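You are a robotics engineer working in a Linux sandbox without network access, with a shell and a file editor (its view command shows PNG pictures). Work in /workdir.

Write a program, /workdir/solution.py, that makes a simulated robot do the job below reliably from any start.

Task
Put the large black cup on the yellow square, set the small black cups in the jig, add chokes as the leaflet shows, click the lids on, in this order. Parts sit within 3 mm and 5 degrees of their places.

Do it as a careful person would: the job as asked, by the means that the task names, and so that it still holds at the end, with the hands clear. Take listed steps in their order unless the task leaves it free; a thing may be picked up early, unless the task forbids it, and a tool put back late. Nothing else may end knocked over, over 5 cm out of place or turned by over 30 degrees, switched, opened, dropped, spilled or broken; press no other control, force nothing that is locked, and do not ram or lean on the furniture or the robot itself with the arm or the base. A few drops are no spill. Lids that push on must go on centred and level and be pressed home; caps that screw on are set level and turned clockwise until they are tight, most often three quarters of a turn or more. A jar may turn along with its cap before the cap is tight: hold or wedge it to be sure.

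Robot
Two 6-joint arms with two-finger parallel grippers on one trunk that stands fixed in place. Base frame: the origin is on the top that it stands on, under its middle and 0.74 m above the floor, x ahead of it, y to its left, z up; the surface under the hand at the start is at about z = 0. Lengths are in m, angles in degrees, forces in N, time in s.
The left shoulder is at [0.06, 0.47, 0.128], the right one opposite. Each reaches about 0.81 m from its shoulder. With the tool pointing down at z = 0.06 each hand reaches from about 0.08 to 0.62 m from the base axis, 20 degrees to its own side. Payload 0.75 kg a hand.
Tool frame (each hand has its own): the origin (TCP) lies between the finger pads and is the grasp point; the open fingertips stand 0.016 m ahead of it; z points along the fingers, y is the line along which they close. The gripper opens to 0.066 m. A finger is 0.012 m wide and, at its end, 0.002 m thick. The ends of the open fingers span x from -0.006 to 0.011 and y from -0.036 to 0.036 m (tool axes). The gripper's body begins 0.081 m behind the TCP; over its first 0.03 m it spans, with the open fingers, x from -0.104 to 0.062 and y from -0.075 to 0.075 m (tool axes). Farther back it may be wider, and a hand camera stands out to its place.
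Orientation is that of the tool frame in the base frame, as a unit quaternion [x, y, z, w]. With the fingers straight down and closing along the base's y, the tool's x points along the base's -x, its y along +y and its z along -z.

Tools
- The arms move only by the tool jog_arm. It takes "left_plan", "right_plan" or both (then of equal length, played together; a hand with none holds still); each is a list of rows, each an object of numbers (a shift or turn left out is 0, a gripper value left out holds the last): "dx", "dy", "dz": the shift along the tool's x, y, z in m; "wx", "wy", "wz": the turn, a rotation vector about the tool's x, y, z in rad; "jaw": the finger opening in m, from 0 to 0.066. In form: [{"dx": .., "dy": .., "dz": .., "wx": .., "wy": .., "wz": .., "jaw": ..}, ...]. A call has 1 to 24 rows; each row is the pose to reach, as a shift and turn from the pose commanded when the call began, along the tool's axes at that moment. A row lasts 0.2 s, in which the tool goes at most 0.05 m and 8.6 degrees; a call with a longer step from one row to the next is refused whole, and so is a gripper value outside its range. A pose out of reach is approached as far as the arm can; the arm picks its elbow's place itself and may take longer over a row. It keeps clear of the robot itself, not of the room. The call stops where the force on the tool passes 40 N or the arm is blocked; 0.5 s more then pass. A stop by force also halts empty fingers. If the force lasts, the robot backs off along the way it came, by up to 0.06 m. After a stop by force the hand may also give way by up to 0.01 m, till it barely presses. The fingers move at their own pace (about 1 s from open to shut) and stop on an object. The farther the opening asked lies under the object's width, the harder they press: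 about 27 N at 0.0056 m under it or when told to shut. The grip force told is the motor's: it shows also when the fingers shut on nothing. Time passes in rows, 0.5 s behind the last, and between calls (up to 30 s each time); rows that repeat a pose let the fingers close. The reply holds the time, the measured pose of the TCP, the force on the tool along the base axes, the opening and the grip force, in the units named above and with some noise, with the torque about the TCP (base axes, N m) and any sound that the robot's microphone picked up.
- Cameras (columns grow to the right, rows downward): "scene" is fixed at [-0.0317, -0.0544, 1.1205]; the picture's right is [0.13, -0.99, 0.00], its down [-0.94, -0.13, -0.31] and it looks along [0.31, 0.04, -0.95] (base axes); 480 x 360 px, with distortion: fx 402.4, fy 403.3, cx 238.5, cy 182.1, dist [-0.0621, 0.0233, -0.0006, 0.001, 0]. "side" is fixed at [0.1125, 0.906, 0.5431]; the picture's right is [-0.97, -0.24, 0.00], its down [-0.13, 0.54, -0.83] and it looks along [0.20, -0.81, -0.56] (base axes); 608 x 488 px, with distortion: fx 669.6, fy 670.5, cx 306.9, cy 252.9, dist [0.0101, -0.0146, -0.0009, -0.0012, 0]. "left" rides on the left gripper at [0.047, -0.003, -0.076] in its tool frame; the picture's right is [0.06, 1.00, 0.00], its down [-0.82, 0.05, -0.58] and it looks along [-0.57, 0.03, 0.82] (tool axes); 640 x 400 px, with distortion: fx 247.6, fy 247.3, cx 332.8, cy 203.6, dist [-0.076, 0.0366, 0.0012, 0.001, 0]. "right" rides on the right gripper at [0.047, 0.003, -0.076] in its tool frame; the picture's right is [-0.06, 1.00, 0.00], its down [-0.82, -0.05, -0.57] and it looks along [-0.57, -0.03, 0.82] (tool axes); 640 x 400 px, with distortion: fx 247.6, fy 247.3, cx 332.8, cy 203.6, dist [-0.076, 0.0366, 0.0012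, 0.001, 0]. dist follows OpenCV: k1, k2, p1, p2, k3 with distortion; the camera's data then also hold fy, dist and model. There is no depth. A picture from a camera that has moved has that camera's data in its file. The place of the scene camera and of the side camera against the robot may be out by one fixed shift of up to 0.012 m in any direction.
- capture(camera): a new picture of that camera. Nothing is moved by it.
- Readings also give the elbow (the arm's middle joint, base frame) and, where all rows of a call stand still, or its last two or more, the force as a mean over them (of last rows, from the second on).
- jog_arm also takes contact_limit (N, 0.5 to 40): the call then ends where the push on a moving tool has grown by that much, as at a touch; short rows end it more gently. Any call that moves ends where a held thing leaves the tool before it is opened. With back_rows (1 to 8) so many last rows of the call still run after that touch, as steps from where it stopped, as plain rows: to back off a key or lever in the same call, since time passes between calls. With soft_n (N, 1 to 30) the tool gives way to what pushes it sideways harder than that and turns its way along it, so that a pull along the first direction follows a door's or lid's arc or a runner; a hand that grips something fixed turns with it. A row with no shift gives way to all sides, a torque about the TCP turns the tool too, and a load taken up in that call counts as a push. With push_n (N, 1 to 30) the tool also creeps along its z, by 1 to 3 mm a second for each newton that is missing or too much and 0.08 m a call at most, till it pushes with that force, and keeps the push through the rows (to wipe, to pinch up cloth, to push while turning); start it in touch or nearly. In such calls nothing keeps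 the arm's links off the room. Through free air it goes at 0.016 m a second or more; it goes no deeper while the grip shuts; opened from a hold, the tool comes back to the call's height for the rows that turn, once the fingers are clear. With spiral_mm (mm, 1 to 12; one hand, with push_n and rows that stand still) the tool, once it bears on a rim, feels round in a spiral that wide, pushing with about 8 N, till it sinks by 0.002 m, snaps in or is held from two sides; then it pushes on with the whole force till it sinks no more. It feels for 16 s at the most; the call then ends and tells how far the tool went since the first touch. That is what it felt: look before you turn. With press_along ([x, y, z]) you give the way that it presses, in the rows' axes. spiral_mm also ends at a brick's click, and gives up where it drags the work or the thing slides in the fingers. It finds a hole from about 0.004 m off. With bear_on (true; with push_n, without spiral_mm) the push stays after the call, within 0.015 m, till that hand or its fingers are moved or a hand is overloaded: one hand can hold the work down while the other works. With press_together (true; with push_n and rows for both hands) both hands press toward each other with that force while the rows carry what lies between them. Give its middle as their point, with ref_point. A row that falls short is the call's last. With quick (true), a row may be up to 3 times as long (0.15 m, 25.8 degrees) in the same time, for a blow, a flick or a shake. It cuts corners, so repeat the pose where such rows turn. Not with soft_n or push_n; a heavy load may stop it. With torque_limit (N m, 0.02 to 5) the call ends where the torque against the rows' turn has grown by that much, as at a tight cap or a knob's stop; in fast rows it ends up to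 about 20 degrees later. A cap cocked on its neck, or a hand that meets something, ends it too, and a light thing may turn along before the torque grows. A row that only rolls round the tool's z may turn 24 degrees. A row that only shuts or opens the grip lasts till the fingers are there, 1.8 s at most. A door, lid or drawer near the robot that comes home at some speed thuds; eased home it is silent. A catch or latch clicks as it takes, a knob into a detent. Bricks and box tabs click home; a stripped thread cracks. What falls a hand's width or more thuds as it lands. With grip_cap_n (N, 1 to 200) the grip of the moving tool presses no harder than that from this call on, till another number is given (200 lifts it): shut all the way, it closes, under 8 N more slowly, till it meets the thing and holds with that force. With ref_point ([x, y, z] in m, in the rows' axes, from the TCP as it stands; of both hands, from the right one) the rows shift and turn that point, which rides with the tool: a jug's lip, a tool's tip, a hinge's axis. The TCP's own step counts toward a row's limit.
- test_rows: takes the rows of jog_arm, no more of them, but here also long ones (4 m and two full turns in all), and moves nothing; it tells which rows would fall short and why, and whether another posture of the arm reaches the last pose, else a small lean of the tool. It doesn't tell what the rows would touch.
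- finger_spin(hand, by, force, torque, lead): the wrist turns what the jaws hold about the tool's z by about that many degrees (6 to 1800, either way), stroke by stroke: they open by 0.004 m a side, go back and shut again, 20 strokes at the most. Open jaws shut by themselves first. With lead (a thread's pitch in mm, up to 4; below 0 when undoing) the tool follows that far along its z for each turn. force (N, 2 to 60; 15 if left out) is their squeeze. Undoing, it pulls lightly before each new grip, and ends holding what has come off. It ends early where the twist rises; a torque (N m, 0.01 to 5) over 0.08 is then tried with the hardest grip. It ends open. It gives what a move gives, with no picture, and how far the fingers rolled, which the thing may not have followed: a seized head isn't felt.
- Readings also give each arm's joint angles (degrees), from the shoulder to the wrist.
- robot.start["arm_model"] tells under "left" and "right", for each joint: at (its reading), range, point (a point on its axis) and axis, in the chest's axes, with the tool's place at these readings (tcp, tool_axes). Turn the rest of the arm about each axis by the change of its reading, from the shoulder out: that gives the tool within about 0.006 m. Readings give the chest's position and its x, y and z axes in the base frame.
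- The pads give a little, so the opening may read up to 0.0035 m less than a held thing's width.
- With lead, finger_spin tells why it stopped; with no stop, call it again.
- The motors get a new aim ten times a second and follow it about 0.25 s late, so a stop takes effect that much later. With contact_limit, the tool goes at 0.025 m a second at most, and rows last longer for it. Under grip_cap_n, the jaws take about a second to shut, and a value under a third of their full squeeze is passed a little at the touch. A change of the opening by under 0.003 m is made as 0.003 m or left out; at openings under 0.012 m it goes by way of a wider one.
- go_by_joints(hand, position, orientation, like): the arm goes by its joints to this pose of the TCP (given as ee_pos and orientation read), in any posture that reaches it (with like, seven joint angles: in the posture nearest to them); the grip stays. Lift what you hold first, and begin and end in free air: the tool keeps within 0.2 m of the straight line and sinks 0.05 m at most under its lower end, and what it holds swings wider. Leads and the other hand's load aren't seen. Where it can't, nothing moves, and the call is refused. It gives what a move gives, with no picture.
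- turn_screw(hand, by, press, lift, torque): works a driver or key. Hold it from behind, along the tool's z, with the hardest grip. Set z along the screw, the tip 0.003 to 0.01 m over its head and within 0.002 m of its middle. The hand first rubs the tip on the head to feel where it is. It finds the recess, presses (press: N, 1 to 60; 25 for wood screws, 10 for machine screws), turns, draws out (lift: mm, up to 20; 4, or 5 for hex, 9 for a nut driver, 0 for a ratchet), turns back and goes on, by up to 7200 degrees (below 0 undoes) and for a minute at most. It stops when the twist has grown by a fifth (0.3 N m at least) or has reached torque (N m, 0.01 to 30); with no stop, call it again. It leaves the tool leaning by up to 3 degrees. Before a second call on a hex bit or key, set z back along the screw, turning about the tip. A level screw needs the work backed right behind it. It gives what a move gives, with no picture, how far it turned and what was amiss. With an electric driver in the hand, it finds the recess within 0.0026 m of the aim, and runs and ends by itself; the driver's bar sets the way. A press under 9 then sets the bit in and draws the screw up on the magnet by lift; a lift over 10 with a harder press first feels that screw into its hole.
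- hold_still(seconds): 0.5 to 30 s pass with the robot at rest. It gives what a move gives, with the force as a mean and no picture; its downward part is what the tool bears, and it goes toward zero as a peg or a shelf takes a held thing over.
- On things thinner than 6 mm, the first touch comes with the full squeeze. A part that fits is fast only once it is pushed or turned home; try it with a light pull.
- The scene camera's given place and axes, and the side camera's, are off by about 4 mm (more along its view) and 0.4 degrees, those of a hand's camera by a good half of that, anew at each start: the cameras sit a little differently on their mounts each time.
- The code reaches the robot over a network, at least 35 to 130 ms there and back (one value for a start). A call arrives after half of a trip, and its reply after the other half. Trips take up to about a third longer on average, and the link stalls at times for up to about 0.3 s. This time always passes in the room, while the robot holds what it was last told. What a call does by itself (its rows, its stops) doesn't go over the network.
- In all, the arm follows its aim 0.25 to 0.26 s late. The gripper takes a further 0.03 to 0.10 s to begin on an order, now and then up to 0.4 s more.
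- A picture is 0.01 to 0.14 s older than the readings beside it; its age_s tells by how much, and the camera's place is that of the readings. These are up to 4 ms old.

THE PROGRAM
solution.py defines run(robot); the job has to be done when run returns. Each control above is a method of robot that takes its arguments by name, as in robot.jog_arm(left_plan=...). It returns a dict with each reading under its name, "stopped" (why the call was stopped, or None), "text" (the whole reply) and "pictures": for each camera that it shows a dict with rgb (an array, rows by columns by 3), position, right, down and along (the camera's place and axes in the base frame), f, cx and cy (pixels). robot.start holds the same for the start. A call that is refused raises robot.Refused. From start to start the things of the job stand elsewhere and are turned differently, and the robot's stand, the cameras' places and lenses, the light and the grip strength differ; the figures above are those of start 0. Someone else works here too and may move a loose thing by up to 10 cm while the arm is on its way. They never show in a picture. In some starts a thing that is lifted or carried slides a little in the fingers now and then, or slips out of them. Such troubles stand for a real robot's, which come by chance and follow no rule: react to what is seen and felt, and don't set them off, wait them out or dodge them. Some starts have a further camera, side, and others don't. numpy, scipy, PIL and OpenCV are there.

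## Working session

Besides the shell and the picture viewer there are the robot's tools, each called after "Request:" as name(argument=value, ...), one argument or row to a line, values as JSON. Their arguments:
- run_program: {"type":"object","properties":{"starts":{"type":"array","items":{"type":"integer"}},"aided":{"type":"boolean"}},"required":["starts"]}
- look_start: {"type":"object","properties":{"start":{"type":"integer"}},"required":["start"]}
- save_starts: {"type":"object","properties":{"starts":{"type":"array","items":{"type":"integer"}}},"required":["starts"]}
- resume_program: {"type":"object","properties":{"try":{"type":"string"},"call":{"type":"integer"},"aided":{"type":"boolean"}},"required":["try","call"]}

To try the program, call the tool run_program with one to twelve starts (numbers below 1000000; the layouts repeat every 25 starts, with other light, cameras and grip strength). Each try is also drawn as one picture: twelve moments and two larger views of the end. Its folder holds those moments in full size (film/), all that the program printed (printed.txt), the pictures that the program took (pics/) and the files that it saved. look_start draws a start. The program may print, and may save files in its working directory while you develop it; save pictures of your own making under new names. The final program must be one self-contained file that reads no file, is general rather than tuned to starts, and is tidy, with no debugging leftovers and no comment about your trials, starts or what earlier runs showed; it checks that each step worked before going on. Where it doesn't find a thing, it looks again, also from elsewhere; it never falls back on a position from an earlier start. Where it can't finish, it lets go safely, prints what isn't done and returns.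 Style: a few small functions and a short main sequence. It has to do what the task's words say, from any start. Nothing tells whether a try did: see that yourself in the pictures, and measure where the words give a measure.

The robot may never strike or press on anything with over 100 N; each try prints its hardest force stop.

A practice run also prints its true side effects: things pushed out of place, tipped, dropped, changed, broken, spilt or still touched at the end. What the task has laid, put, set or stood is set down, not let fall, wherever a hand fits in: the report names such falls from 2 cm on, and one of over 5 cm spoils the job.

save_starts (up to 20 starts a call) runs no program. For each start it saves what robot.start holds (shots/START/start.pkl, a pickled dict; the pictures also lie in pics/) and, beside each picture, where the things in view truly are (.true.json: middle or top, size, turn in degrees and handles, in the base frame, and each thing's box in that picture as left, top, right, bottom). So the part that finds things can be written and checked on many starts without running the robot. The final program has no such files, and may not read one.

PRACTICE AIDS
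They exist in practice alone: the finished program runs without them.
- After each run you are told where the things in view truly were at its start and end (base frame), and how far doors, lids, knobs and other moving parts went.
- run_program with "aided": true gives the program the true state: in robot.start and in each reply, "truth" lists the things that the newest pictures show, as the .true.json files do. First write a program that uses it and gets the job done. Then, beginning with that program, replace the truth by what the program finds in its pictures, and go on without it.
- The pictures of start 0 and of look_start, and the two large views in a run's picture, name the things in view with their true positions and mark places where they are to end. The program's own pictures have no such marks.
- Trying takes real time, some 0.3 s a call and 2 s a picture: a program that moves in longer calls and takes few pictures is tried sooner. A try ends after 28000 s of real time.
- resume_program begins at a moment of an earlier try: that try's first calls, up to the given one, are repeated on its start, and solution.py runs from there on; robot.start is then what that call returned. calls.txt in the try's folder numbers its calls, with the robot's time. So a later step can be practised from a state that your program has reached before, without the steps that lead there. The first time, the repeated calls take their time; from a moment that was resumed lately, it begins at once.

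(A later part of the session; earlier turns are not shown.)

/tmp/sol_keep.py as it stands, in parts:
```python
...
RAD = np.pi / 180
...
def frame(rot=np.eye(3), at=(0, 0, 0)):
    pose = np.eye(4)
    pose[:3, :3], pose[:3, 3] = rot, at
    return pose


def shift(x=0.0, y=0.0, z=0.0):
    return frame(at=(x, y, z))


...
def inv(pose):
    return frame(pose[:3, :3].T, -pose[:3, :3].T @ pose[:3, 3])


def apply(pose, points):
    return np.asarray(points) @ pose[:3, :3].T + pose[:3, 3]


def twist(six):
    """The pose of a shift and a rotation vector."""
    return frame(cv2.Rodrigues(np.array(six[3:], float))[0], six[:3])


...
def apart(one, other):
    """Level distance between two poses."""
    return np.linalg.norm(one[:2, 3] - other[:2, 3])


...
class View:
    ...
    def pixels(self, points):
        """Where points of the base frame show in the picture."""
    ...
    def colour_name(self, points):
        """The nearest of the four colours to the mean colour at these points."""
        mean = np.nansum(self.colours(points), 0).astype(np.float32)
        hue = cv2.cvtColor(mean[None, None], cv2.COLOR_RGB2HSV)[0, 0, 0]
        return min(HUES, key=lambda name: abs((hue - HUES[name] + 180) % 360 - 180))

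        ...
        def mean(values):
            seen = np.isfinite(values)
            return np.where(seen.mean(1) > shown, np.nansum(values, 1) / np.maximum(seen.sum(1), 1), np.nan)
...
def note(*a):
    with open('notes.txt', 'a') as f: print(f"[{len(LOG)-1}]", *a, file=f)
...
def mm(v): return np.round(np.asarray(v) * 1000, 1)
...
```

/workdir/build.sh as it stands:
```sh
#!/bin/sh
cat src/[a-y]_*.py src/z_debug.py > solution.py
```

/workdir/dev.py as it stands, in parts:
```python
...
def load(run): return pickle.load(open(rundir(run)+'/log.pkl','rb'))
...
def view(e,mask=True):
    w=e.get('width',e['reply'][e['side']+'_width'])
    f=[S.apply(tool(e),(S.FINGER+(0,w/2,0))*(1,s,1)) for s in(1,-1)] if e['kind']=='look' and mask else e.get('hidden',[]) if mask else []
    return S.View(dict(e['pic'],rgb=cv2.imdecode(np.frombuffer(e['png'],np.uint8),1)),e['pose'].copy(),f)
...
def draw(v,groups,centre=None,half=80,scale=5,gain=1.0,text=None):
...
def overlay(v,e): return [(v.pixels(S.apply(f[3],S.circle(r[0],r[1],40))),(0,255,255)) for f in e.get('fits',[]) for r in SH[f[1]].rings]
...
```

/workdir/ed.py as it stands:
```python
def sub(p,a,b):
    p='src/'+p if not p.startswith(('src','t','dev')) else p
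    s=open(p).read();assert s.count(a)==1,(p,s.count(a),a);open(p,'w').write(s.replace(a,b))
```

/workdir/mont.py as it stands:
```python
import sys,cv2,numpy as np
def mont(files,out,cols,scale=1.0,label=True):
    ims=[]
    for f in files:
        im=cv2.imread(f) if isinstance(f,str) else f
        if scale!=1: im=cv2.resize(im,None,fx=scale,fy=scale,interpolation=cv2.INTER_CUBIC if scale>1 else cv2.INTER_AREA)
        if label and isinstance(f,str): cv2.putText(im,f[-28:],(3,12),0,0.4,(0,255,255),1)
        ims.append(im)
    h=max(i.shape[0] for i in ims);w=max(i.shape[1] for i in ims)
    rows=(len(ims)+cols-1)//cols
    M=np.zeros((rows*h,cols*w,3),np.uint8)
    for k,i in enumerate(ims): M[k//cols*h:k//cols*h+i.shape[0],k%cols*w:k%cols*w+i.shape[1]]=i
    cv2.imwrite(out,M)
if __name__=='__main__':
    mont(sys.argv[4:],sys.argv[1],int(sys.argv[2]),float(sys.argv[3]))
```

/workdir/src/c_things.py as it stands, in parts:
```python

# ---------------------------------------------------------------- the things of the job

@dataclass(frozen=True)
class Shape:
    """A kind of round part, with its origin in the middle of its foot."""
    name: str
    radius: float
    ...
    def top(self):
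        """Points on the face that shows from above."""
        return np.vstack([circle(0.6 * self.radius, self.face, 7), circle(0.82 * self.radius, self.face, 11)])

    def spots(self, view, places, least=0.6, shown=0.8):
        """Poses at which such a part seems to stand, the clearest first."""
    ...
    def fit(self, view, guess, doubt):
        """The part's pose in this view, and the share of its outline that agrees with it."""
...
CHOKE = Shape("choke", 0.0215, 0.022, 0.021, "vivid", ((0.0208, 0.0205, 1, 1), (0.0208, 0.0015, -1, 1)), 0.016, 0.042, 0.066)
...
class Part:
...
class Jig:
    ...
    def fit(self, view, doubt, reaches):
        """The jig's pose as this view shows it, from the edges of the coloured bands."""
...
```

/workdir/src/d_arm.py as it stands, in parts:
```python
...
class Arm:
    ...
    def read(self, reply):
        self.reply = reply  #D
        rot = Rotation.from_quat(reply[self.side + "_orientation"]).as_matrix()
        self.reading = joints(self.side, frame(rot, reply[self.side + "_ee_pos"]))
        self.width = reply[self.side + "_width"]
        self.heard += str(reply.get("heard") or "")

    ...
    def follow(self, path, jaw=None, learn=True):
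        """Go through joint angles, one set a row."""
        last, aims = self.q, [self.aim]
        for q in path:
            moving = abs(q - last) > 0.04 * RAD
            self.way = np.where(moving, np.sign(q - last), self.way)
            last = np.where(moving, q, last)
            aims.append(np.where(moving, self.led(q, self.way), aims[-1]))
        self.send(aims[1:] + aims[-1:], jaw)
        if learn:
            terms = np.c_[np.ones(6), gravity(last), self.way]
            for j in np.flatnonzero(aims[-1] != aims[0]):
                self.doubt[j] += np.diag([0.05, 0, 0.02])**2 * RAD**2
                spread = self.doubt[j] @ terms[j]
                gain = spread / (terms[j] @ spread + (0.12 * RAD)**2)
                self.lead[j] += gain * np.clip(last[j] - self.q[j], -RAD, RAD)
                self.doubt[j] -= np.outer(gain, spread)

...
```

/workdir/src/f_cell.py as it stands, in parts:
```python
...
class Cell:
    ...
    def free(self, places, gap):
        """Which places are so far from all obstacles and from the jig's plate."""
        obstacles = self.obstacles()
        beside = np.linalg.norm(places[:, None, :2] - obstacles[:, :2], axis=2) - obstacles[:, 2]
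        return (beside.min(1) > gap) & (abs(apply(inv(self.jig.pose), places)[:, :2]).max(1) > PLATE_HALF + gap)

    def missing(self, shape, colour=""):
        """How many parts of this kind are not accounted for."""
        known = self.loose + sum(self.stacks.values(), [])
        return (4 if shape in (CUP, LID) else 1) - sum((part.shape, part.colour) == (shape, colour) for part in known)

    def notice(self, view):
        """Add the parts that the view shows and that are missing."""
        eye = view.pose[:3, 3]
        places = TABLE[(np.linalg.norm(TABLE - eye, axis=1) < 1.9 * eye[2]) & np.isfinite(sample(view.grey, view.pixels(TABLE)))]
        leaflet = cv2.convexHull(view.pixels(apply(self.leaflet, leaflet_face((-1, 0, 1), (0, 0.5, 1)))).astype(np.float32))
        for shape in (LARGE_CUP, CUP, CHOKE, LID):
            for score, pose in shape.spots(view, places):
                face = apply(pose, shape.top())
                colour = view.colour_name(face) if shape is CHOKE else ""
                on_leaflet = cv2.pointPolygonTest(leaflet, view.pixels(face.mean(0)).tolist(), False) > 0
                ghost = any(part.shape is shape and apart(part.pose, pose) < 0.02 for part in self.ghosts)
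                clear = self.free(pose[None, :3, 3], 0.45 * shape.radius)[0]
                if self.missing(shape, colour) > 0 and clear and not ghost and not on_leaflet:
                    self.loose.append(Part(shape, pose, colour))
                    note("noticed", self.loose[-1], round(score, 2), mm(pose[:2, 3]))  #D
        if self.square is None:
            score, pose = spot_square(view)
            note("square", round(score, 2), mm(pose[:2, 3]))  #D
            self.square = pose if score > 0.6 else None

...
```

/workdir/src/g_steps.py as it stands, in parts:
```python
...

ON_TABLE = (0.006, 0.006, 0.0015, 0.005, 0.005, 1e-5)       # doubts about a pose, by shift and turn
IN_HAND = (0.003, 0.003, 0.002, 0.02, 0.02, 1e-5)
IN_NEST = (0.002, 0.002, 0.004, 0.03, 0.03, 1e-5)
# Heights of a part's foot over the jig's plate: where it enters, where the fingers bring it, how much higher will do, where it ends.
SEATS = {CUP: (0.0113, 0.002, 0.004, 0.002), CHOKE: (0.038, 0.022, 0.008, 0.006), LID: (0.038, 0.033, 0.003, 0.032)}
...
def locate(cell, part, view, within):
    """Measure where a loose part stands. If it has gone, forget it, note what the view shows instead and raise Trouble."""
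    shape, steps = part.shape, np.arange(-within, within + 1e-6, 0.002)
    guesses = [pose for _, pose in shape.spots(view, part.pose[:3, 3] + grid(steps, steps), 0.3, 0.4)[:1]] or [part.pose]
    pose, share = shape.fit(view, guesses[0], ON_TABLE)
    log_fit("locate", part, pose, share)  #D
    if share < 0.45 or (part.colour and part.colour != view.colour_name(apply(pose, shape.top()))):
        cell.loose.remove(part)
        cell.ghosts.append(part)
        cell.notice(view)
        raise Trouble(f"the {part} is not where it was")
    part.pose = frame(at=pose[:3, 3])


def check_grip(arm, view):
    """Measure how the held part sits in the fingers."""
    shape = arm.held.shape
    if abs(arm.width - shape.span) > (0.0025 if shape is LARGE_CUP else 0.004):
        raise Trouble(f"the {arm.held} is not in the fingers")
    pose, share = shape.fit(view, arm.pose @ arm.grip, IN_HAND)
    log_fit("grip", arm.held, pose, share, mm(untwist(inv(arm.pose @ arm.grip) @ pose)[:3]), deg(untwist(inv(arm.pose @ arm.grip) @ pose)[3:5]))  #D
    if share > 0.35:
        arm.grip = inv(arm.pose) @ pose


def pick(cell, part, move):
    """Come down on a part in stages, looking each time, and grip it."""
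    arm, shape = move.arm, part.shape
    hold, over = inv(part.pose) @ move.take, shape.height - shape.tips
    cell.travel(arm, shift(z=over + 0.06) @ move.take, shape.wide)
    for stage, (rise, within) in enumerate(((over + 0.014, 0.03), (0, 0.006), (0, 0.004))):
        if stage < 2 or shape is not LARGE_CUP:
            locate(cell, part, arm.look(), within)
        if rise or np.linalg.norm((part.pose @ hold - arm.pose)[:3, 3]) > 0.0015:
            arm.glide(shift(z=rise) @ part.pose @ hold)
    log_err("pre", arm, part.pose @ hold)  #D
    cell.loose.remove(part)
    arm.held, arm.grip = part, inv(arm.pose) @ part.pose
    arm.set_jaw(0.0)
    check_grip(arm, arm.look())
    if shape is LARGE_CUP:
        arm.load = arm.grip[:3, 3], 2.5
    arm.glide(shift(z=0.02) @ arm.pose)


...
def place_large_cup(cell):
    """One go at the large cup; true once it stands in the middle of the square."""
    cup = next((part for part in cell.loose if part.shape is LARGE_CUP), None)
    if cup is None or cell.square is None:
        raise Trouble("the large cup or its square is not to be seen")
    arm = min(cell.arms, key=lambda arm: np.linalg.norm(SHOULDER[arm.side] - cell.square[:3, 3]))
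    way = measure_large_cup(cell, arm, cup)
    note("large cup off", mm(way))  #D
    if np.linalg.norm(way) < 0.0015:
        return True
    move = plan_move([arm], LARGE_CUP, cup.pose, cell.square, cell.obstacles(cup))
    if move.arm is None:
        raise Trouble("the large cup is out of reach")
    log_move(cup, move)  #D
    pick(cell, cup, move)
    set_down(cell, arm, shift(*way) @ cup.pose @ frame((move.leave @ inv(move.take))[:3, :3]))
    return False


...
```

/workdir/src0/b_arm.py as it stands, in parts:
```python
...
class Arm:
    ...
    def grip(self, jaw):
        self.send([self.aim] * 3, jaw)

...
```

```bash
cd /workdir; python - <<'EOF'
from ed import sub
s=open('src/f_cell.py').read()
a=s.index('            for score, pose in shape.spots(view, places):');b=s.index('        if self.square is None:\n            score')
s=s[:a]+'''            for score, spot in shape.spots(view, places, 0.5):
                face = apply(spot, shape.top())
                colour = view.colour_name(face) if shape is CHOKE else ""
                on_leaflet = cv2.pointPolygonTest(leaflet, view.pixels(face.mean(0)).tolist(), False) > 0
                ghost = sum(part.shape is shape and apart(part.pose, spot) < 0.02 for part in self.ghosts) > 1
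                if self.missing(shape, colour) > 0 and self.free(spot[None, :3, 3], 0.45 * shape.radius)[0] and not (ghost or on_leaflet):
                    pose, share = shape.fit(view, spot, ON_TABLE)
                    note("noticed" if share > 0.5 else "rejected", colour, shape.name, round(score, 2), round(share, 2), mm(pose[:2, 3]))  #D
                    if share > 0.5:
                        self.loose.append(Part(shape, frame(at=(*pose[:2, 3], 0)), colour))
'''+s[b:]
open('src/f_cell.py','w').write(s)
D='''ON_TABLE = (0.006, 0.006, 0.0015, 0.005, 0.005, 1e-5)       # doubts about a pose, by shift and turn
IN_HAND = (0.003, 0.003, 0.002, 0.02, 0.02, 1e-5)
IN_NEST = (0.002, 0.002, 0.004, 0.03, 0.03, 1e-5)
'''
sub('g_steps.py',D,'')
sub('c_things.py','''@dataclass(frozen=True)
class Shape''',D+'''

@dataclass(frozen=True)
class Shape''')
sub('c_things.py','''of the job

''' + 'ON_TABLE','''of the job

ON_TABLE''')
sub('g_steps.py','if share < 0.45 or','if share < 0.4 or')
sub('g_steps.py','''    if share > 0.35:''','''    if share > 0.45:''')
sub('g_steps.py','''        arm.load = arm.grip[:3, 3], 2.5
''','''        x, y, z = inv(arm.grip)[:3, 3]
        arm.grip = arm.grip @ shift(x, y, z) @ twist((0, 0, 0, *np.array([y, -x, 0]) / shape.aside * DROOP)) @ shift(-x, -y, -z)
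        arm.load = arm.grip[:3, 3], LARGE_CUP_WEIGHT
''')
sub('g_steps.py','''# Heights of a part''','''LARGE_CUP_WEIGHT, DROOP = 1.3, 1.8 * RAD        # held by its rim, it hangs this far off level
# Heights of a part''')
sub('d_arm.py','> 0.04 * RAD','> 0.07 * RAD')
sub('g_steps.py','< 0.0015:\n        return True','< 0.002:\n        return True')
EOF
./build.sh
```

```text
(no output)
```

Request:
run_program(
  starts=[2,3,4,6],
  aided=true,
)

```text
start 2: the program ran to its end; ended at 1058 s after 912 calls; force stops 0; side effects: none; picture: runs/013_start2/film.png
truly, at the start (base frame, m): large black cup middle [0.536, -0.105, 0.063], turned 41.0 degrees; yellow square top [0.396, -0.33, 0.0], turned -90.0 degrees; small black cup middle [0.346, 0.264, 0.018], turned 95.0 degrees; red choke middle [0.444, 0.458, 0.011], turned 81.0 degrees; small black cup middle [0.083, 0.194, 0.018], turned -61.0 degrees; blue choke middle [0.349, 0.336, 0.011], turned 21.0 degrees; small black cup middle [0.193, 0.254, 0.018], turned 95.0 degrees; yellow choke middle [0.266, 0.331, 0.011], turned -119.0 degrees; small black cup middle [0.448, 0.152, 0.018], turned 81.0 degrees; green choke middle [0.116, 0.08, 0.011], turned 114.0 degrees; cream lid middle [0.139, -0.208, 0.012], turned 162.0 degrees; cream lid middle [0.162, -0.117, 0.012], turned 126.0 degrees; cream lid middle [0.265, -0.423, 0.012], turned 101.0 degrees; cream lid middle [0.325, -0.166, 0.012], turned -154.0 degrees; leaflet middle [0.608, 0.281, 0.133], turned -93.0 degrees
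truly, at the end (base frame, m): large black cup middle [0.395, -0.329, 0.063], turned -20.0 degrees; small black cup middle [0.34, 0.045, 0.026], turned 119.0 degrees; red choke middle [0.34, 0.045, 0.023], turned 24.0 degrees; small black cup middle [0.251, -0.045, 0.026], turned -44.0 degrees; blue choke middle [0.342, -0.045, 0.023], turned -16.0 degrees; small black cup middle [0.341, -0.044, 0.026], turned 90.0 degrees; yellow choke middle [0.251, 0.044, 0.023], turned -149.0 degrees; small black cup middle [0.25, 0.045, 0.026], turned 44.0 degrees; green choke middle [0.25, -0.044, 0.023], turned 97.0 degrees; cream lid middle [0.25, 0.045, 0.05], turned -175.0 degrees; cream lid middle [0.34, 0.045, 0.05], turned 150.0 degrees; cream lid middle [0.251, -0.045, 0.05], turned -176.0 degrees; cream lid middle [0.341, -0.044, 0.05], turned -154.0 degrees; leaflet middle [0.608, 0.281, 0.133], turned -93.0 degrees; masking tape middle [0.606, -0.42, 0.013], turned -90.0 degrees

start 3: the program ran to its end; ended at 806 s after 680 calls; force stops 0; side effects: pot cup2 is still touched; pot cup2 does not stay where it was left; picture: runs/013_start3/film.png
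truly, at the start (base frame, m): large black cup middle [0.636, -0.009, 0.063], turned 175.0 degrees; yellow square top [0.396, -0.23, 0.0], turned -90.0 degrees; small black cup middle [0.444, 0.241, 0.018], turned 34.0 degrees; red choke middle [0.287, 0.417, 0.011], turned -163.0 degrees; small black cup middle [0.225, 0.273, 0.018], turned -61.0 degrees; blue choke middle [0.443, 0.376, 0.011], turned 173.0 degrees; small black cup middle [0.341, 0.28, 0.018], turned -100.0 degrees; yellow choke middle [0.156, 0.614, 0.011], turned -121.0 degrees; small black cup middle [0.059, 0.199, 0.018], turned -136.0 degrees; green choke middle [0.406, 0.561, 0.011], turned 109.0 degrees; cream lid middle [0.508, -0.145, 0.012], turned -144.0 degrees; cream lid middle [0.403, -0.084, 0.012], turned -136.0 degrees; cream lid middle [0.28, -0.152, 0.012], turned 125.0 degrees; cream lid middle [0.148, -0.196, 0.012], turned 130.0 degrees; leaflet middle [0.61, 0.365, 0.133], turned -89.0 degrees; masking tape middle [0.606, -0.32, 0.013], turned -90.0 degrees
truly, at the end (base frame, m): large black cup middle [0.396, -0.231, 0.063], turned 71.0 degrees; yellow square top [0.396, -0.23, 0.0], turned -90.0 degrees; small black cup middle [0.162, 0.116, 0.018], turned 93.0 degrees; red choke middle [0.287, 0.417, 0.011], turned -163.0 degrees; small black cup middle [0.098, -0.101, 0.018], turned -43.0 degrees; blue choke middle [0.443, 0.376, 0.011], turned 173.0 degrees; small black cup middle [0.285, 0.04, 0.068], turned -29.0 degrees; yellow choke middle [0.156, 0.614, 0.011], turned -121.0 degrees; small black cup middle [0.342, 0.055, 0.026], turned 96.0 degrees; green choke middle [0.406, 0.561, 0.011], turned 109.0 degrees; cream lid middle [0.508, -0.145, 0.012],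 turned -144.0 degrees; cream lid middle [0.403, -0.084, 0.012], turned -136.0 degrees; cream lid middle [0.28, -0.152, 0.012], turned 125.0 degrees; cream lid middle [0.148, -0.196, 0.012], turned 130.0 degrees; masking tape middle [0.606, -0.32, 0.013], turned -90.0 degrees
Not done: the left arm stopped: stopped in row 12 (left hand): the arm was blocked; the commanded pose is now the measured one

start 4: the program ran to its end; ended at 829 s after 709 calls; force stops 0; side effects: none; picture: runs/013_start4/film.png
truly, at the start (base frame, m): large black cup middle [0.508, -0.082, 0.063], turned 27.0 degrees; yellow square top [0.396, -0.33, 0.0], turned -90.0 degrees; small black cup middle [0.285, 0.205, 0.018], turned -164.0 degrees; red choke middle [0.151, 0.251, 0.011], turned 84.0 degrees; small black cup middle [0.131, -0.044, 0.018], turned -64.0 degrees; blue choke middle [0.399, 0.388, 0.011], turned -3.0 degrees; small black cup middle [0.243, 0.287, 0.018], turned -105.0 degrees; yellow choke middle [0.457, 0.302, 0.011], turned -92.0 degrees; small black cup middle [0.255, 0.458, 0.018], turned -160.0 degrees; green choke middle [0.333, 0.528, 0.011], turned 124.0 degrees; cream lid middle [0.178, -0.381, 0.012], turned 13.0 degrees; cream lid middle [0.214, -0.211, 0.012], turned 134.0 degrees; cream lid middle [0.306, -0.19, 0.012], turned 63.0 degrees; cream lid middle [0.291, -0.295, 0.012], turned 0.0 degrees; leaflet middle [0.605, 0.243, 0.133], turned -86.0 degrees
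truly, at the end (base frame, m): large black cup middle [0.397, -0.33, 0.063], turned -38.0 degrees; yellow square top [0.396, -0.33, 0.0], turned -90.0 degrees; small black cup middle [0.342, 0.045, 0.026], turned -172.0 degrees; red choke middle [0.151, 0.251, 0.011], turned 84.0 degrees; small black cup middle [0.342, -0.045, 0.034], turned -110.0 degrees; blue choke middle [0.116, 0.003, 0.011], turned -90.0 degrees; small black cup middle [0.273, -0.039, 0.039], turned -117.0 degrees; yellow choke middle [0.457, 0.302, 0.011], turned -92.0 degrees; small black cup middle [0.251, 0.044, 0.026], turned 149.0 degrees; green choke middle [0.273, -0.039, 0.036], turned 53.0 degrees; cream lid middle [0.178, -0.381, 0.012], turned 13.0 degrees; cream lid middle [0.214, -0.211, 0.012], turned 134.0 degrees; cream lid middle [0.306, -0.19, 0.012], turned 63.0 degrees; cream lid middle [0.291, -0.295, 0.012], turned 0.0 degrees; leaflet middle [0.605, 0.243, 0.133], turned -86.0 degrees
Not done: the blue choke does not go into the blue nest

start 6: the program crashed; ended at 1174 s after 859 calls; force stops 0; side effects: pot cup2 is still touched; pot lid2 is still touched; picture: runs/013_start6/film.png
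truly, at the start (base frame, m): large black cup middle [0.466, -0.152, 0.063], turned -142.0 degrees; yellow square top [0.396, -0.43, 0.0], turned -90.0 degrees; small black cup middle [0.133, -0.026, 0.018], turned -113.0 degrees; red choke middle [0.324, 0.046, 0.011], turned -91.0 degrees; small black cup middle [0.337, 0.13, 0.018], turned -139.0 degrees; blue choke middle [0.079, -0.14, 0.011], turned 66.0 degrees; small black cup middle [0.391, 0.353, 0.018], turned 101.0 degrees; yellow choke middle [0.451, 0.097, 0.011], turned 38.0 degrees; small black cup middle [0.172, 0.098, 0.018], turned -2.0 degrees; green choke middle [0.157, 0.267, 0.011], turned 127.0 degrees; cream lid middle [0.225, -0.457, 0.012], turned 49.0 degrees; cream lid middle [0.345, -0.288, 0.012], turned -98.0 degrees; cream lid middle [0.142, -0.297, 0.012], turned 173.0 degrees; cream lid middle [0.482, -0.301, 0.012], turned -60.0 degrees; masking tape middle [0.606, -0.52, 0.013], turned -90.0 degrees; leaflet middle [0.61, 0.181, 0.133], turned -87.0 degrees
truly, at the end (base frame, m): large black cup middle [0.396, -0.429, 0.063], turned 175.0 degrees; yellow square top [0.396, -0.43, 0.0], turned -90.0 degrees; small black cup middle [0.342, -0.145, 0.026], turned -112.0 degrees; red choke middle [0.125, -0.237, 0.015], turned 68.0 degrees; small black cup middle [0.127, -0.237, 0.018], turned 161.0 degrees; blue choke middle [0.342, -0.145, 0.023], turned 36.0 degrees; small black cup middle [0.294, 0.46, 0.21], turned 175.0 degrees; yellow choke middle [0.293, 0.46, 0.207], turned -26.0 degrees; small black cup middle [0.415, 0.073, 0.018], turned 82.0 degrees; green choke middle [0.414, 0.073, 0.015], turned -168.0 degrees; cream lid middle [0.225, -0.457, 0.012], turned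 49.0 degrees; cream lid middle [0.345, -0.288, 0.012], turned -98.0 degrees; cream lid middle [0.249, -0.062, 0.03], turned 168.0 degrees; cream lid middle [0.132, -0.006, 0.012], turned 55.0 degrees; leaflet middle [0.61, 0.181, 0.133], turned -87.0 degrees
Traceback (most recent call last):
  File "solution.py", line 1152, in run
    persist(cell, fill_nest, shape, colour)
    ~~~~~~~^^^^^^^^^^^^^^^^^^^^^^^^^^^^^^^^
  File "solution.py", line 1126, in persist
    if step(cell, *details):
       ~~~~^^^^^^^^^^^^^^^^
  File "solution.py", line 1116, in fill_nest
    insert(cell, move.arm, colour, move.leave)
    ~~~~~~^^^^^^^^^^^^^^^^^^^^^^^^^^^^^^^^^^^^
  File "solution.py", line 1012, in insert
    arm.glide(shift(z=entry - rest + 0.015) @ goal)
    ~~~~~~~~~^^^^^^^^^^^^^^^^^^^^^^^^^^^^^^^^^^^^^^
  File "solution.py", line 551, in glide
    self.run([joints(self.side, start @ twist(move * part), 15 * RAD) for part in np.linspace(0, 1, 12)], step, jaw)
    ~~~~~~~~^^^^^^^^^^^^^^^^^^^^^^^^^^^^^^^^^^^^^^^^^^^^^^^^^^^^^^^^^^^^^^^^^^^^^^^^^^^^^^^^^^^^^^^^^^^^^^^^^^^^^^^^
  File "solution.py", line 545, in run
    self.follow(np.array([np.interp(marks, rows, angles) for angles in np.transpose(path)]).T, jaw)
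    ~~~~~~~~~~~^^^^^^^^^^^^^^^^^^^^^^^^^^^^^^^^^^^^^^^^^^^^^^^^^^^^^^^^^^^^^^^^^^^^^^^^^^^^^^^^^^^^
  File "solution.py", line 528, in follow
    self.send(aims[1:] + aims[-1:], jaw)
    ~~~~~~~~~^^^^^^^^^^^^^^^^^^^^^^^^^^^
  File "solution.py", line 512, in send
    reply = self.robot.jog_arm(**{self.side + "_plan": rows})
Refused: row 1 steps farther than a row can; nothing moved
```

```bash
cd /workdir; grep -v -e noticed -e rejected runs/013_start2/notes.txt | sed -n '17,175p' | cut -c1-170
```

```text
[35] calibrated 0.20619047832084264 [296.3  -1.    6.2] [(array([ 1.3, -0.3, -0.4, -3.4,  1.5,  1.3]), array([ 48.1,  -3.6, -76.7])), (array([ 0.2,  0.4, -0.1, -1.2,  0.1
[39] square 1.0 [ 390. -330.]
[44]   square 120 [ 394.  -331.5    0.5]
[46]   locate large cup [ 535.2 -106.9   -2.8] 0.59 | vs truth [-0.7 -1.8 -3.3] tilt 0
[46] large cup off [-141.1 -224.6]
[46] MOVE large cup right cost 1.1 tilt 10 [ 38.  48.  45.   9.  82. -60.] [ 32.   8. 104.   1.  58.  -6.]
[48]   locate large cup [ 535.9 -105.8   -2.2] 0.70 | vs truth [-0.2 -0.8 -2.7] tilt 0
[50]   locate large cup [ 535.6 -105.9   -2.5] 0.72 | vs truth [-0.5 -0.9 -3. ] tilt 0
[51]   pre [-0.   0.   1.3]
[53]   grip large cup [ 535.5 -103.6   -2.8] 0.33 [-1.2  1.7 -0.9] [ 0.  -0.2] | vs truth [ 1.3 -2.9 -3.3] tilt 0
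[56]   grip large cup [ 397.6 -328.8   35.1] 0.38 [-0.7  0.9 -0.1] [-0.1 -0. ] | vs truth [-0.7 -2.5 -0.4] tilt 0
[56]   line up [ 2.7  0.8 37.7]
[58]   grip large cup [ 396.7 -328.2   12. ] 0.46 [-1.4  1.8  0.1] [-0.1 -0.1] | vs truth [-0.4 -0.9 -0.5] tilt 0
[58]   line up [ 2.2  2.4 14.5]
[60]   grip large cup [ 395.4 -330.2    8.8] 0.38 [-0.4  0.2  0.1] [-0.2 -0.5] | vs truth [ 0.4 -0.4 -0.7] tilt 1
[60]   line up [ 1.  -0.  11.2]
[62]   grip large cup [ 395.6 -329.9    8.8] 0.33 [-0.6  0.2  0.2] [-0.1 -0.4] | vs truth [ 0.2  0.5 -0.7] tilt 1
[62]   line up [ 1.3  0.  11.1]
[68]   down 0.6
[73]   square 74 [ 394.  -331.1    1.1]
[73]   locate large cup [ 393.7 -329.    -0.4] 0.50 | vs truth [-2.2 -1.  -0.9] tilt 0
[73] large cup off [ 0.2 -2.1]
[73] MOVE large cup right cost 0.0 tilt 0 [13. 14. 96. -0. 70.  5.] [13. 14. 96. -0. 70.  5.]
[75]   locate large cup [ 394.4 -329.7   -0.7] 0.81 | vs truth [-1.6 -1.7 -1.2] tilt 0
[77]   locate large cup [ 394.6 -329.9   -1.5] 0.85 | vs truth [-1.4 -1.9 -2. ] tilt 0
[78]   pre [0.3 0.5 0.2]
[80]   grip large cup [ 398.1 -330.    -1.3] 0.25 [3.2 0.4 0.9] [0.1 0.2] | vs truth [ 0.3 -1.9 -1.8] tilt 0
[83]   grip large cup [ 394.7 -330.9   34.1] 0.29 [ 1.6 -1.   0.2] [-0.   0.1] | vs truth [-1.9 -3.3 -1.4] tilt 1
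[83]   line up [-1.7  2.1 35.3]
[85]   grip large cup [ 397.3 -330.7   14.1] 0.25 [ 1.3 -0.9  0.2] [-0.   0.2] | vs truth [-2.6 -3.2 -1.4] tilt 0
[85]   line up [ 1.2  2.2 15.4]
[87]   grip large cup [ 397.8 -333.1    9.5] 0.29 [ 1.5 -1.   0.2] [-0.1  0.1] | vs truth [-2.4 -4.  -1. ] tilt 1
[87]   line up [ 1.5 -0.1 10.8]
[89]   grip large cup [ 394.8 -331.9    8.6] 0.29 [ 1.5 -0.9  0.2] [-0.   0.1] | vs truth [-1.8 -2.9 -0.9] tilt 1
[89]   line up [-1.5  1.   9.8]
[95]   down -0.7
[100]   square 74 [ 393.8 -331.3    1.2]
[100]   locate large cup [ 398.  -331.6   -0.9] 0.49 | vs truth [-2.  -0.7 -1.4] tilt 0
[100] large cup off [-4.2  0.3]
[100] MOVE large cup right cost 0.0 tilt 0 [32. 14. 96.  0. 70. -5.] [33. 14. 96.  0. 70. -5.]
[102]   locate large cup [ 399.4 -331.    -0.6] 0.61 | vs truth [-0.6  0.1 -1.1] tilt 0
[104]   locate large cup [ 399.3 -330.9   -1.4] 0.66 | vs truth [-0.8  0.3 -1.9] tilt 0
[105]   pre [-0.1  0.3  0.6]
[107]   grip large cup [ 400.1 -329.8   -1.4] 0.33 [-1.8  2.5 -0.5] [-0.  0.] | vs truth [-0.3  0.5 -1.9] tilt 0
[110]   grip large cup [ 395.8 -330.8   35.3] 0.33 [-1.6  2.  -0. ] [-0.1  0. ] | vs truth [ 0.5  0.8 -1.3] tilt 0
[110]   line up [ 2.2 -2.2 36.7]
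[112]   grip large cup [ 396.  -328.3   13.7] 0.38 [-1.6  3.2  0.6] [-0.1  0. ] | vs truth [-0.3  2.3 -0.8] tilt 1
[112]   line up [ 2.5 -0.9 14.5]
[114]   grip large cup [ 395.8 -328.2    9.8] 0.38 [-1.6  1.7 -0.3] [-0.2  0. ] | vs truth [-0.5  1.1 -1.7] tilt 0
[114]   line up [ 2.2  0.7 11.5]
[116]   grip large cup [ 394.7 -328.4    9.5] 0.38 [-1.4  2.4 -0.1] [-0.  0.] | vs truth [ 0.7  1.6 -1. ] tilt 0
[116]   line up [ 1.  -0.2 11. ]
[122]   down -0.2
[127]   square 73 [ 393.9 -331.2    1.1]
[127]   locate large cup [ 392.9 -330.1   -0.4] 0.52 | vs truth [-2.  -1.1 -0.9] tilt 0
[127] large cup off [ 1.1 -1.1]
[127] MOVE small cup blue left cost 0.8 tilt 15 [-58.  -3. 136.   0.  33.  -0.] [-61.  53.  51.  -0.  61.  -0.]
[131]   locate small cup [192.1 252.4  -2.1] 0.98 | vs truth [-0.9 -1.6 -2.1] tilt 0
[133]   locate small cup [192.4 251.9  -2.1] 0.98 | vs truth [-0.7 -2.1 -2.1] tilt 0
[135]   locate small cup [192.6 251.9  -2.3] 0.85 | vs truth [-0.5 -2.1 -2.3] tilt 0
[136]   pre [ 1.4 -0.5  0.7]
[138]   grip small cup [193.5 251.   -2.2] 0.88 [ 1.9 -0.6 -0.1] [-0.2 -0.3] | vs truth [-0.8 -2.  -2.2] tilt 0
[141]   grip small cup [339.6 -44.9  51.3] 0.96 [-0.  0. -0.] [-0. -0.] | vs truth [ 0.5 -1.8 -2.7] tilt 1
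[141]   jig 94 [-0.1  0.3 -0. ]
[141]   line up [-2.   0.5 43.1]
[143]   grip small cup [339.5 -45.2  27.2] 0.71 [-0.2 -0.5 -0.3] [-0.4  0.2] | vs truth [ 0.6 -2.1 -3.8] tilt 1
[143]   jig 90 [-0.1  0.3 -0.2]
[143]   line up [-2.   0.2 19.2]
[145]   grip small cup [340.8 -41.1  24.5] 0.47 [-1.3  2.1  1.6] [-0.5  0.2] | vs truth [-0.2  1.  -1.5] tilt 1
[145]   jig 87 [-0.1  0.4 -0.1]
[145]   line up [-0.6  4.1 16.5]
[147]   grip small cup [338.6 -43.2  22.9] 0.68 [-0.5  1.6  1.1] [-0.1 -0.5] | vs truth [-0.5  1.9 -1.1] tilt 1
[147]   jig 87 [-0.2  0.3 -0. ]
[147]   line up [-2.9  2.2 14.7]
[151]   down 9.5 [0.6 0.3]
[154]   grip small cup [341.5 -46.9  42.1] 0.91 [ 1.9 -3.1 -2.4] [0.9 0.1] | vs truth [ 0.6 -1.3 -2.9] tilt 2
[154]   jig 91 [-0.4  0.5  0.2]
[154]   line up [ 0.3 -1.7 33.8]
[156]   grip small cup [337.4 -42.3  25.4] 0.79 [-0.6  1.8  1.2] [1.3 0.3] | vs truth [ 0.5  0.4 -1.6] tilt 1
[156]   jig 91 [-0.4  0.4  0. ]
[156]   line up [-3.8  3.1 17.2]
[158]   grip small cup [338.8 -44.1  19.1] 0.85 [-0.1 -0.  -0. ] [0.  0.2] | vs truth [-0.1 -0.2 -1.9] tilt 1
[158]   jig 85 [-0.4  0.3 -0.2]
[158]   line up [-2.4  1.3 11.1]
[160]   grip small cup [339.  -42.9  21.7] 0.85 [-1.2  1.4  1.1] [0.7 1. ] | vs truth [-0.7  0.8 -1.4] tilt 1
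[160]   jig 89 [-0.   0.3 -0.2]
[160]   line up [-2.7  2.5 13.7]
[164]   down 9.6 [ 0.2 -0.7]
[167]   grip small cup [340.8 -46.9  44.2] 0.87 [ 1.8 -2.7 -1.9] [0.5 0.1] | vs truth [ 0.8 -2.1 -2.8] tilt 2
[167]   jig 91 [-0.1  0.4 -0. ]
[167]   line up [-0.8 -1.6 36. ]
[169]   grip small cup [338.2 -40.8  26.9] 0.86 [-1.5  3.1  2.1] [-0.1 -0.3] | vs truth [-0.9  1.1 -1.1] tilt 2
[169]   jig 89 [-0.1  0.1  0. ]
[169]   line up [-3.4  4.7 18.7]
[171]   grip small cup [339.5 -44.9  27.3] 0.62 [-0.6 -0.2  0. ] [-0.2  0.5] | vs truth [-0.4  1.3 -0.7] tilt 3
[171]   jig 88 [-0.   0.4 -0. ]
[171]   line up [-2.1  0.4 19.1]
[173]   grip small cup [342.  -45.1  24.4] 0.67 [ 0.7 -0.7 -0.6] [-0.4 -0.5] | vs truth [-0.1  1.1 -1.6] tilt 3
[173]   jig 89 [-0.1  0.3 -0.1]
[173]   line up [ 0.4  0.2 16.3]
[179]   down -1.3 [ 1.1 -0.7]
[183]   jig 88 [-0.1  0.2 -0.1]
[183]   seated small cup [342.1 -47.    4.7] 0.78 [ 0.6 -1.5 -3.3] [-0.3 -0.6] | vs truth [ 0.9 -0.9 -3.3] tilt 0
[183] MOVE small cup green left cost 0.2 tilt 8 [-85.   5. 126.  -0.  41.   0.] [-70.  50.  55.  -0.  67.   0.]
[185]   locate small cup [ 82.3 191.3  -3.1] 0.97 | vs truth [-0.7 -2.7 -3.1] tilt 0
[187]   locate small cup [ 82.4 191.3  -3.2] 0.95 | vs truth [-0.6 -2.7 -3.2] tilt 0
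[189]   locate small cup [ 82.5 191.1  -2.6] 0.96 | vs truth [-0.6 -2.9 -2.6] tilt 0
[190]   pre [-0.3  0.1  0.4]
[192]   grip small cup [ 83.  190.9  -2.8] 0.92 [ 2.  -1.5 -0.5] [ 0.  -0.3] | vs truth [-1.1 -3.1 -2.8] tilt 0
[195]   grip small cup [250.3 -45.4  49.5] 0.89 [ 0.1  0.  -0. ] [ 0.  -0.2] | vs truth [ 0.2 -2.3 -3.5] tilt 0
[195]   jig 138 [-0.1  0.1 -0. ]
[195]   line up [-1.2  0.8 41.4]
[197]   grip small cup [250.  -45.7  27.2] 0.66 [-0.1  0.2  0.1] [0.2 0.2] | vs truth [ 0.1 -1.7 -2.8] tilt 1
[197]   jig 128 [-0.1  0.2  0.1]
[197]   line up [-1.5  0.4 18.9]
[199]   grip small cup [249.1 -42.3  24.3] 0.88 [0.2 2.3 1.8] [1.7 0.2] | vs truth [ 0.3  0.1 -1.7] tilt 1
[199]   jig 128 [-0.5  0.4  0. ]
[199]   line up [-2.1  3.6 16.1]
[201]   grip small cup [250.9 -44.2  16.9] 0.85 [-0.3 -1.1 -0.9] [-0.5  0. ] | vs truth [-0.1 -1.4 -2.1] tilt 1
[201]   jig 125 [-0.5  0.1  0.1]
[201]   line up [-0.3  1.9  8.6]
[208]   down -2.7 [ 1.3 -1.2]
[212]   jig 146 [-0.3  0.3 -0.2]
[212]   seated small cup [251.2 -46.9   4. ] 0.82 [-0.2 -0.9 -4. ] [-0.4 -0.4] | vs truth [ 0.  -1.8 -4. ] tilt 0
[212] MOVE small cup red left cost 0.0 tilt 0 [-36.  22. 103.  -0.  54.   0.] [-57.  48.  59.   0.  73.   0.]
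[214]   locate small cup [344.7 263.6  -1.3] 0.83 | vs truth [-1.3 -0.4 -1.3] tilt 0
[216]   locate small cup [344.9 263.5  -1.2] 0.93 | vs truth [-1.2 -0.5 -1.2] tilt 0
[218]   locate small cup [344.9 263.5  -0.9] 0.94 | vs truth [-1.2 -0.5 -0.9] tilt 0
[218]   pre [1.2 0.2 0.7]
[220]   grip small cup [346.  265.3  -1.1] 0.97 [2.4 0.7 1.2] [ 0.  -0.9] | vs truth [-1.1 -0.7 -1.1] tilt 0
[223]   grip small cup [339.3  44.6  47.8] 0.69 [-0.1  0.   0. ] [0.  0.1] | vs truth [-0.7 -1.3 -2.2] tilt 1
[223]   jig 115 [-0.1  0.4 -0.2]
[223]   line up [-1.6 -0.1 39.8]
[225]   grip small cup [338.5  47.1  26.5] 0.97 [-1.3  1.4  1.3] [1.5 1.5] | vs truth [-0.3  0.5 -1.5] tilt 0
[225]   jig 110 [-0.   0.2 -0.2]
[225]   line up [-2.5  2.6 18.5]
[227]   grip small cup [338.5  45.8  21.5] 0.82 [-0.7  0.5  0.7] [0.5 0.7] | vs truth [-1.3  0.5 -0.5] tilt 2
[227]   jig 112 [-0.   0.4  0.1]
[227]   line up [-2.5  1.1 13.3]
[229]   grip small cup [338.1  45.5  23.2] 0.70 [-0.8  0.9  0.9] [0.7 0.9] | vs truth [-1.7  1.2  0.2] tilt 3
[229]   jig 113 [-0.3  0.1 -0.1]
[229]   line up [-2.6  1.2 15.1]
[233]   down 8.7 [0.8 1.7]
[236]   grip small cup [337.4  43.4  48.3] 0.53 [-0.5 -0.6  0.4] [-0.7 -0.3] | vs truth [-1.7  0.6  0.3] tilt 6
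[236]   jig 122 [-0.6  0.1  0. ]
[236]   line up [-3.1 -1.1 40.2]
[238]   grip small cup [338.1  45.8  26. ] 0.51 [-0.8  1.1  1. ] [0.3 1.1] | vs truth [-2.6  2.7  2. ] tilt 5
[238]   jig 114 [-0.3  0.2 -0.2]
[238]   line up [-2.6  1.3 18. ]
[240]   grip small cup [339.3  46.8  21. ] 0.67 [-1.   0.4  1. ] [0.3 1. ] | vs truth [-2.4  3.5  3. ] tilt 5
[240]   jig 111 [ 0.1  0.2 -0.1]
[240]   line up [-1.8  2.2 12.9]
[242]   grip small cup [340.   47.1  22.7] 0.65 [-0.5  1.5  1. ] [0.1 0.6] | vs truth [-2.9  4.   3.7] tilt 7
[242]   jig 114 [-0.1  0.2  0.1]
[242]   line up [-0.9  2.7 14.4]
[245]   down 14.7 [ 2.7 -0.6]
[248]   grip small cup [337.8  42.3  46.3] 0.47 [-0.1 -2.  -0.9] [ 0.1 -0.3] | vs truth [-3.4  2.3  2.3] tilt 7
[248]   jig 117 [-0.3  0.1  0.1]
[248]   line up [-3.  -2.1 38. ]
```

```bash
cd /workdir; cat > t14.py <<'EOF'
from dev import *
def crops(run,idx,cols,half=110,scale=2.2,gain=1.4,centre=(325,130)):
    L=load(run);ims=[]
    for i in idx:
        e=L[i]
        if 'png' in e: v=view(e);ims.append(draw(v,overlay(v,e),centre,half,scale,gain=gain,text=str(i)))
    mont(ims,'v/a.png',cols)
if __name__=='__main__': crops(sys.argv[1],[int(a) for a in sys.argv[3:]],int(sys.argv[2]))
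EOF
python t14.py runs/013_start2 4 135 138 141 143 145 147 154 169 183 225 236 242
```

```text
(no output)
```

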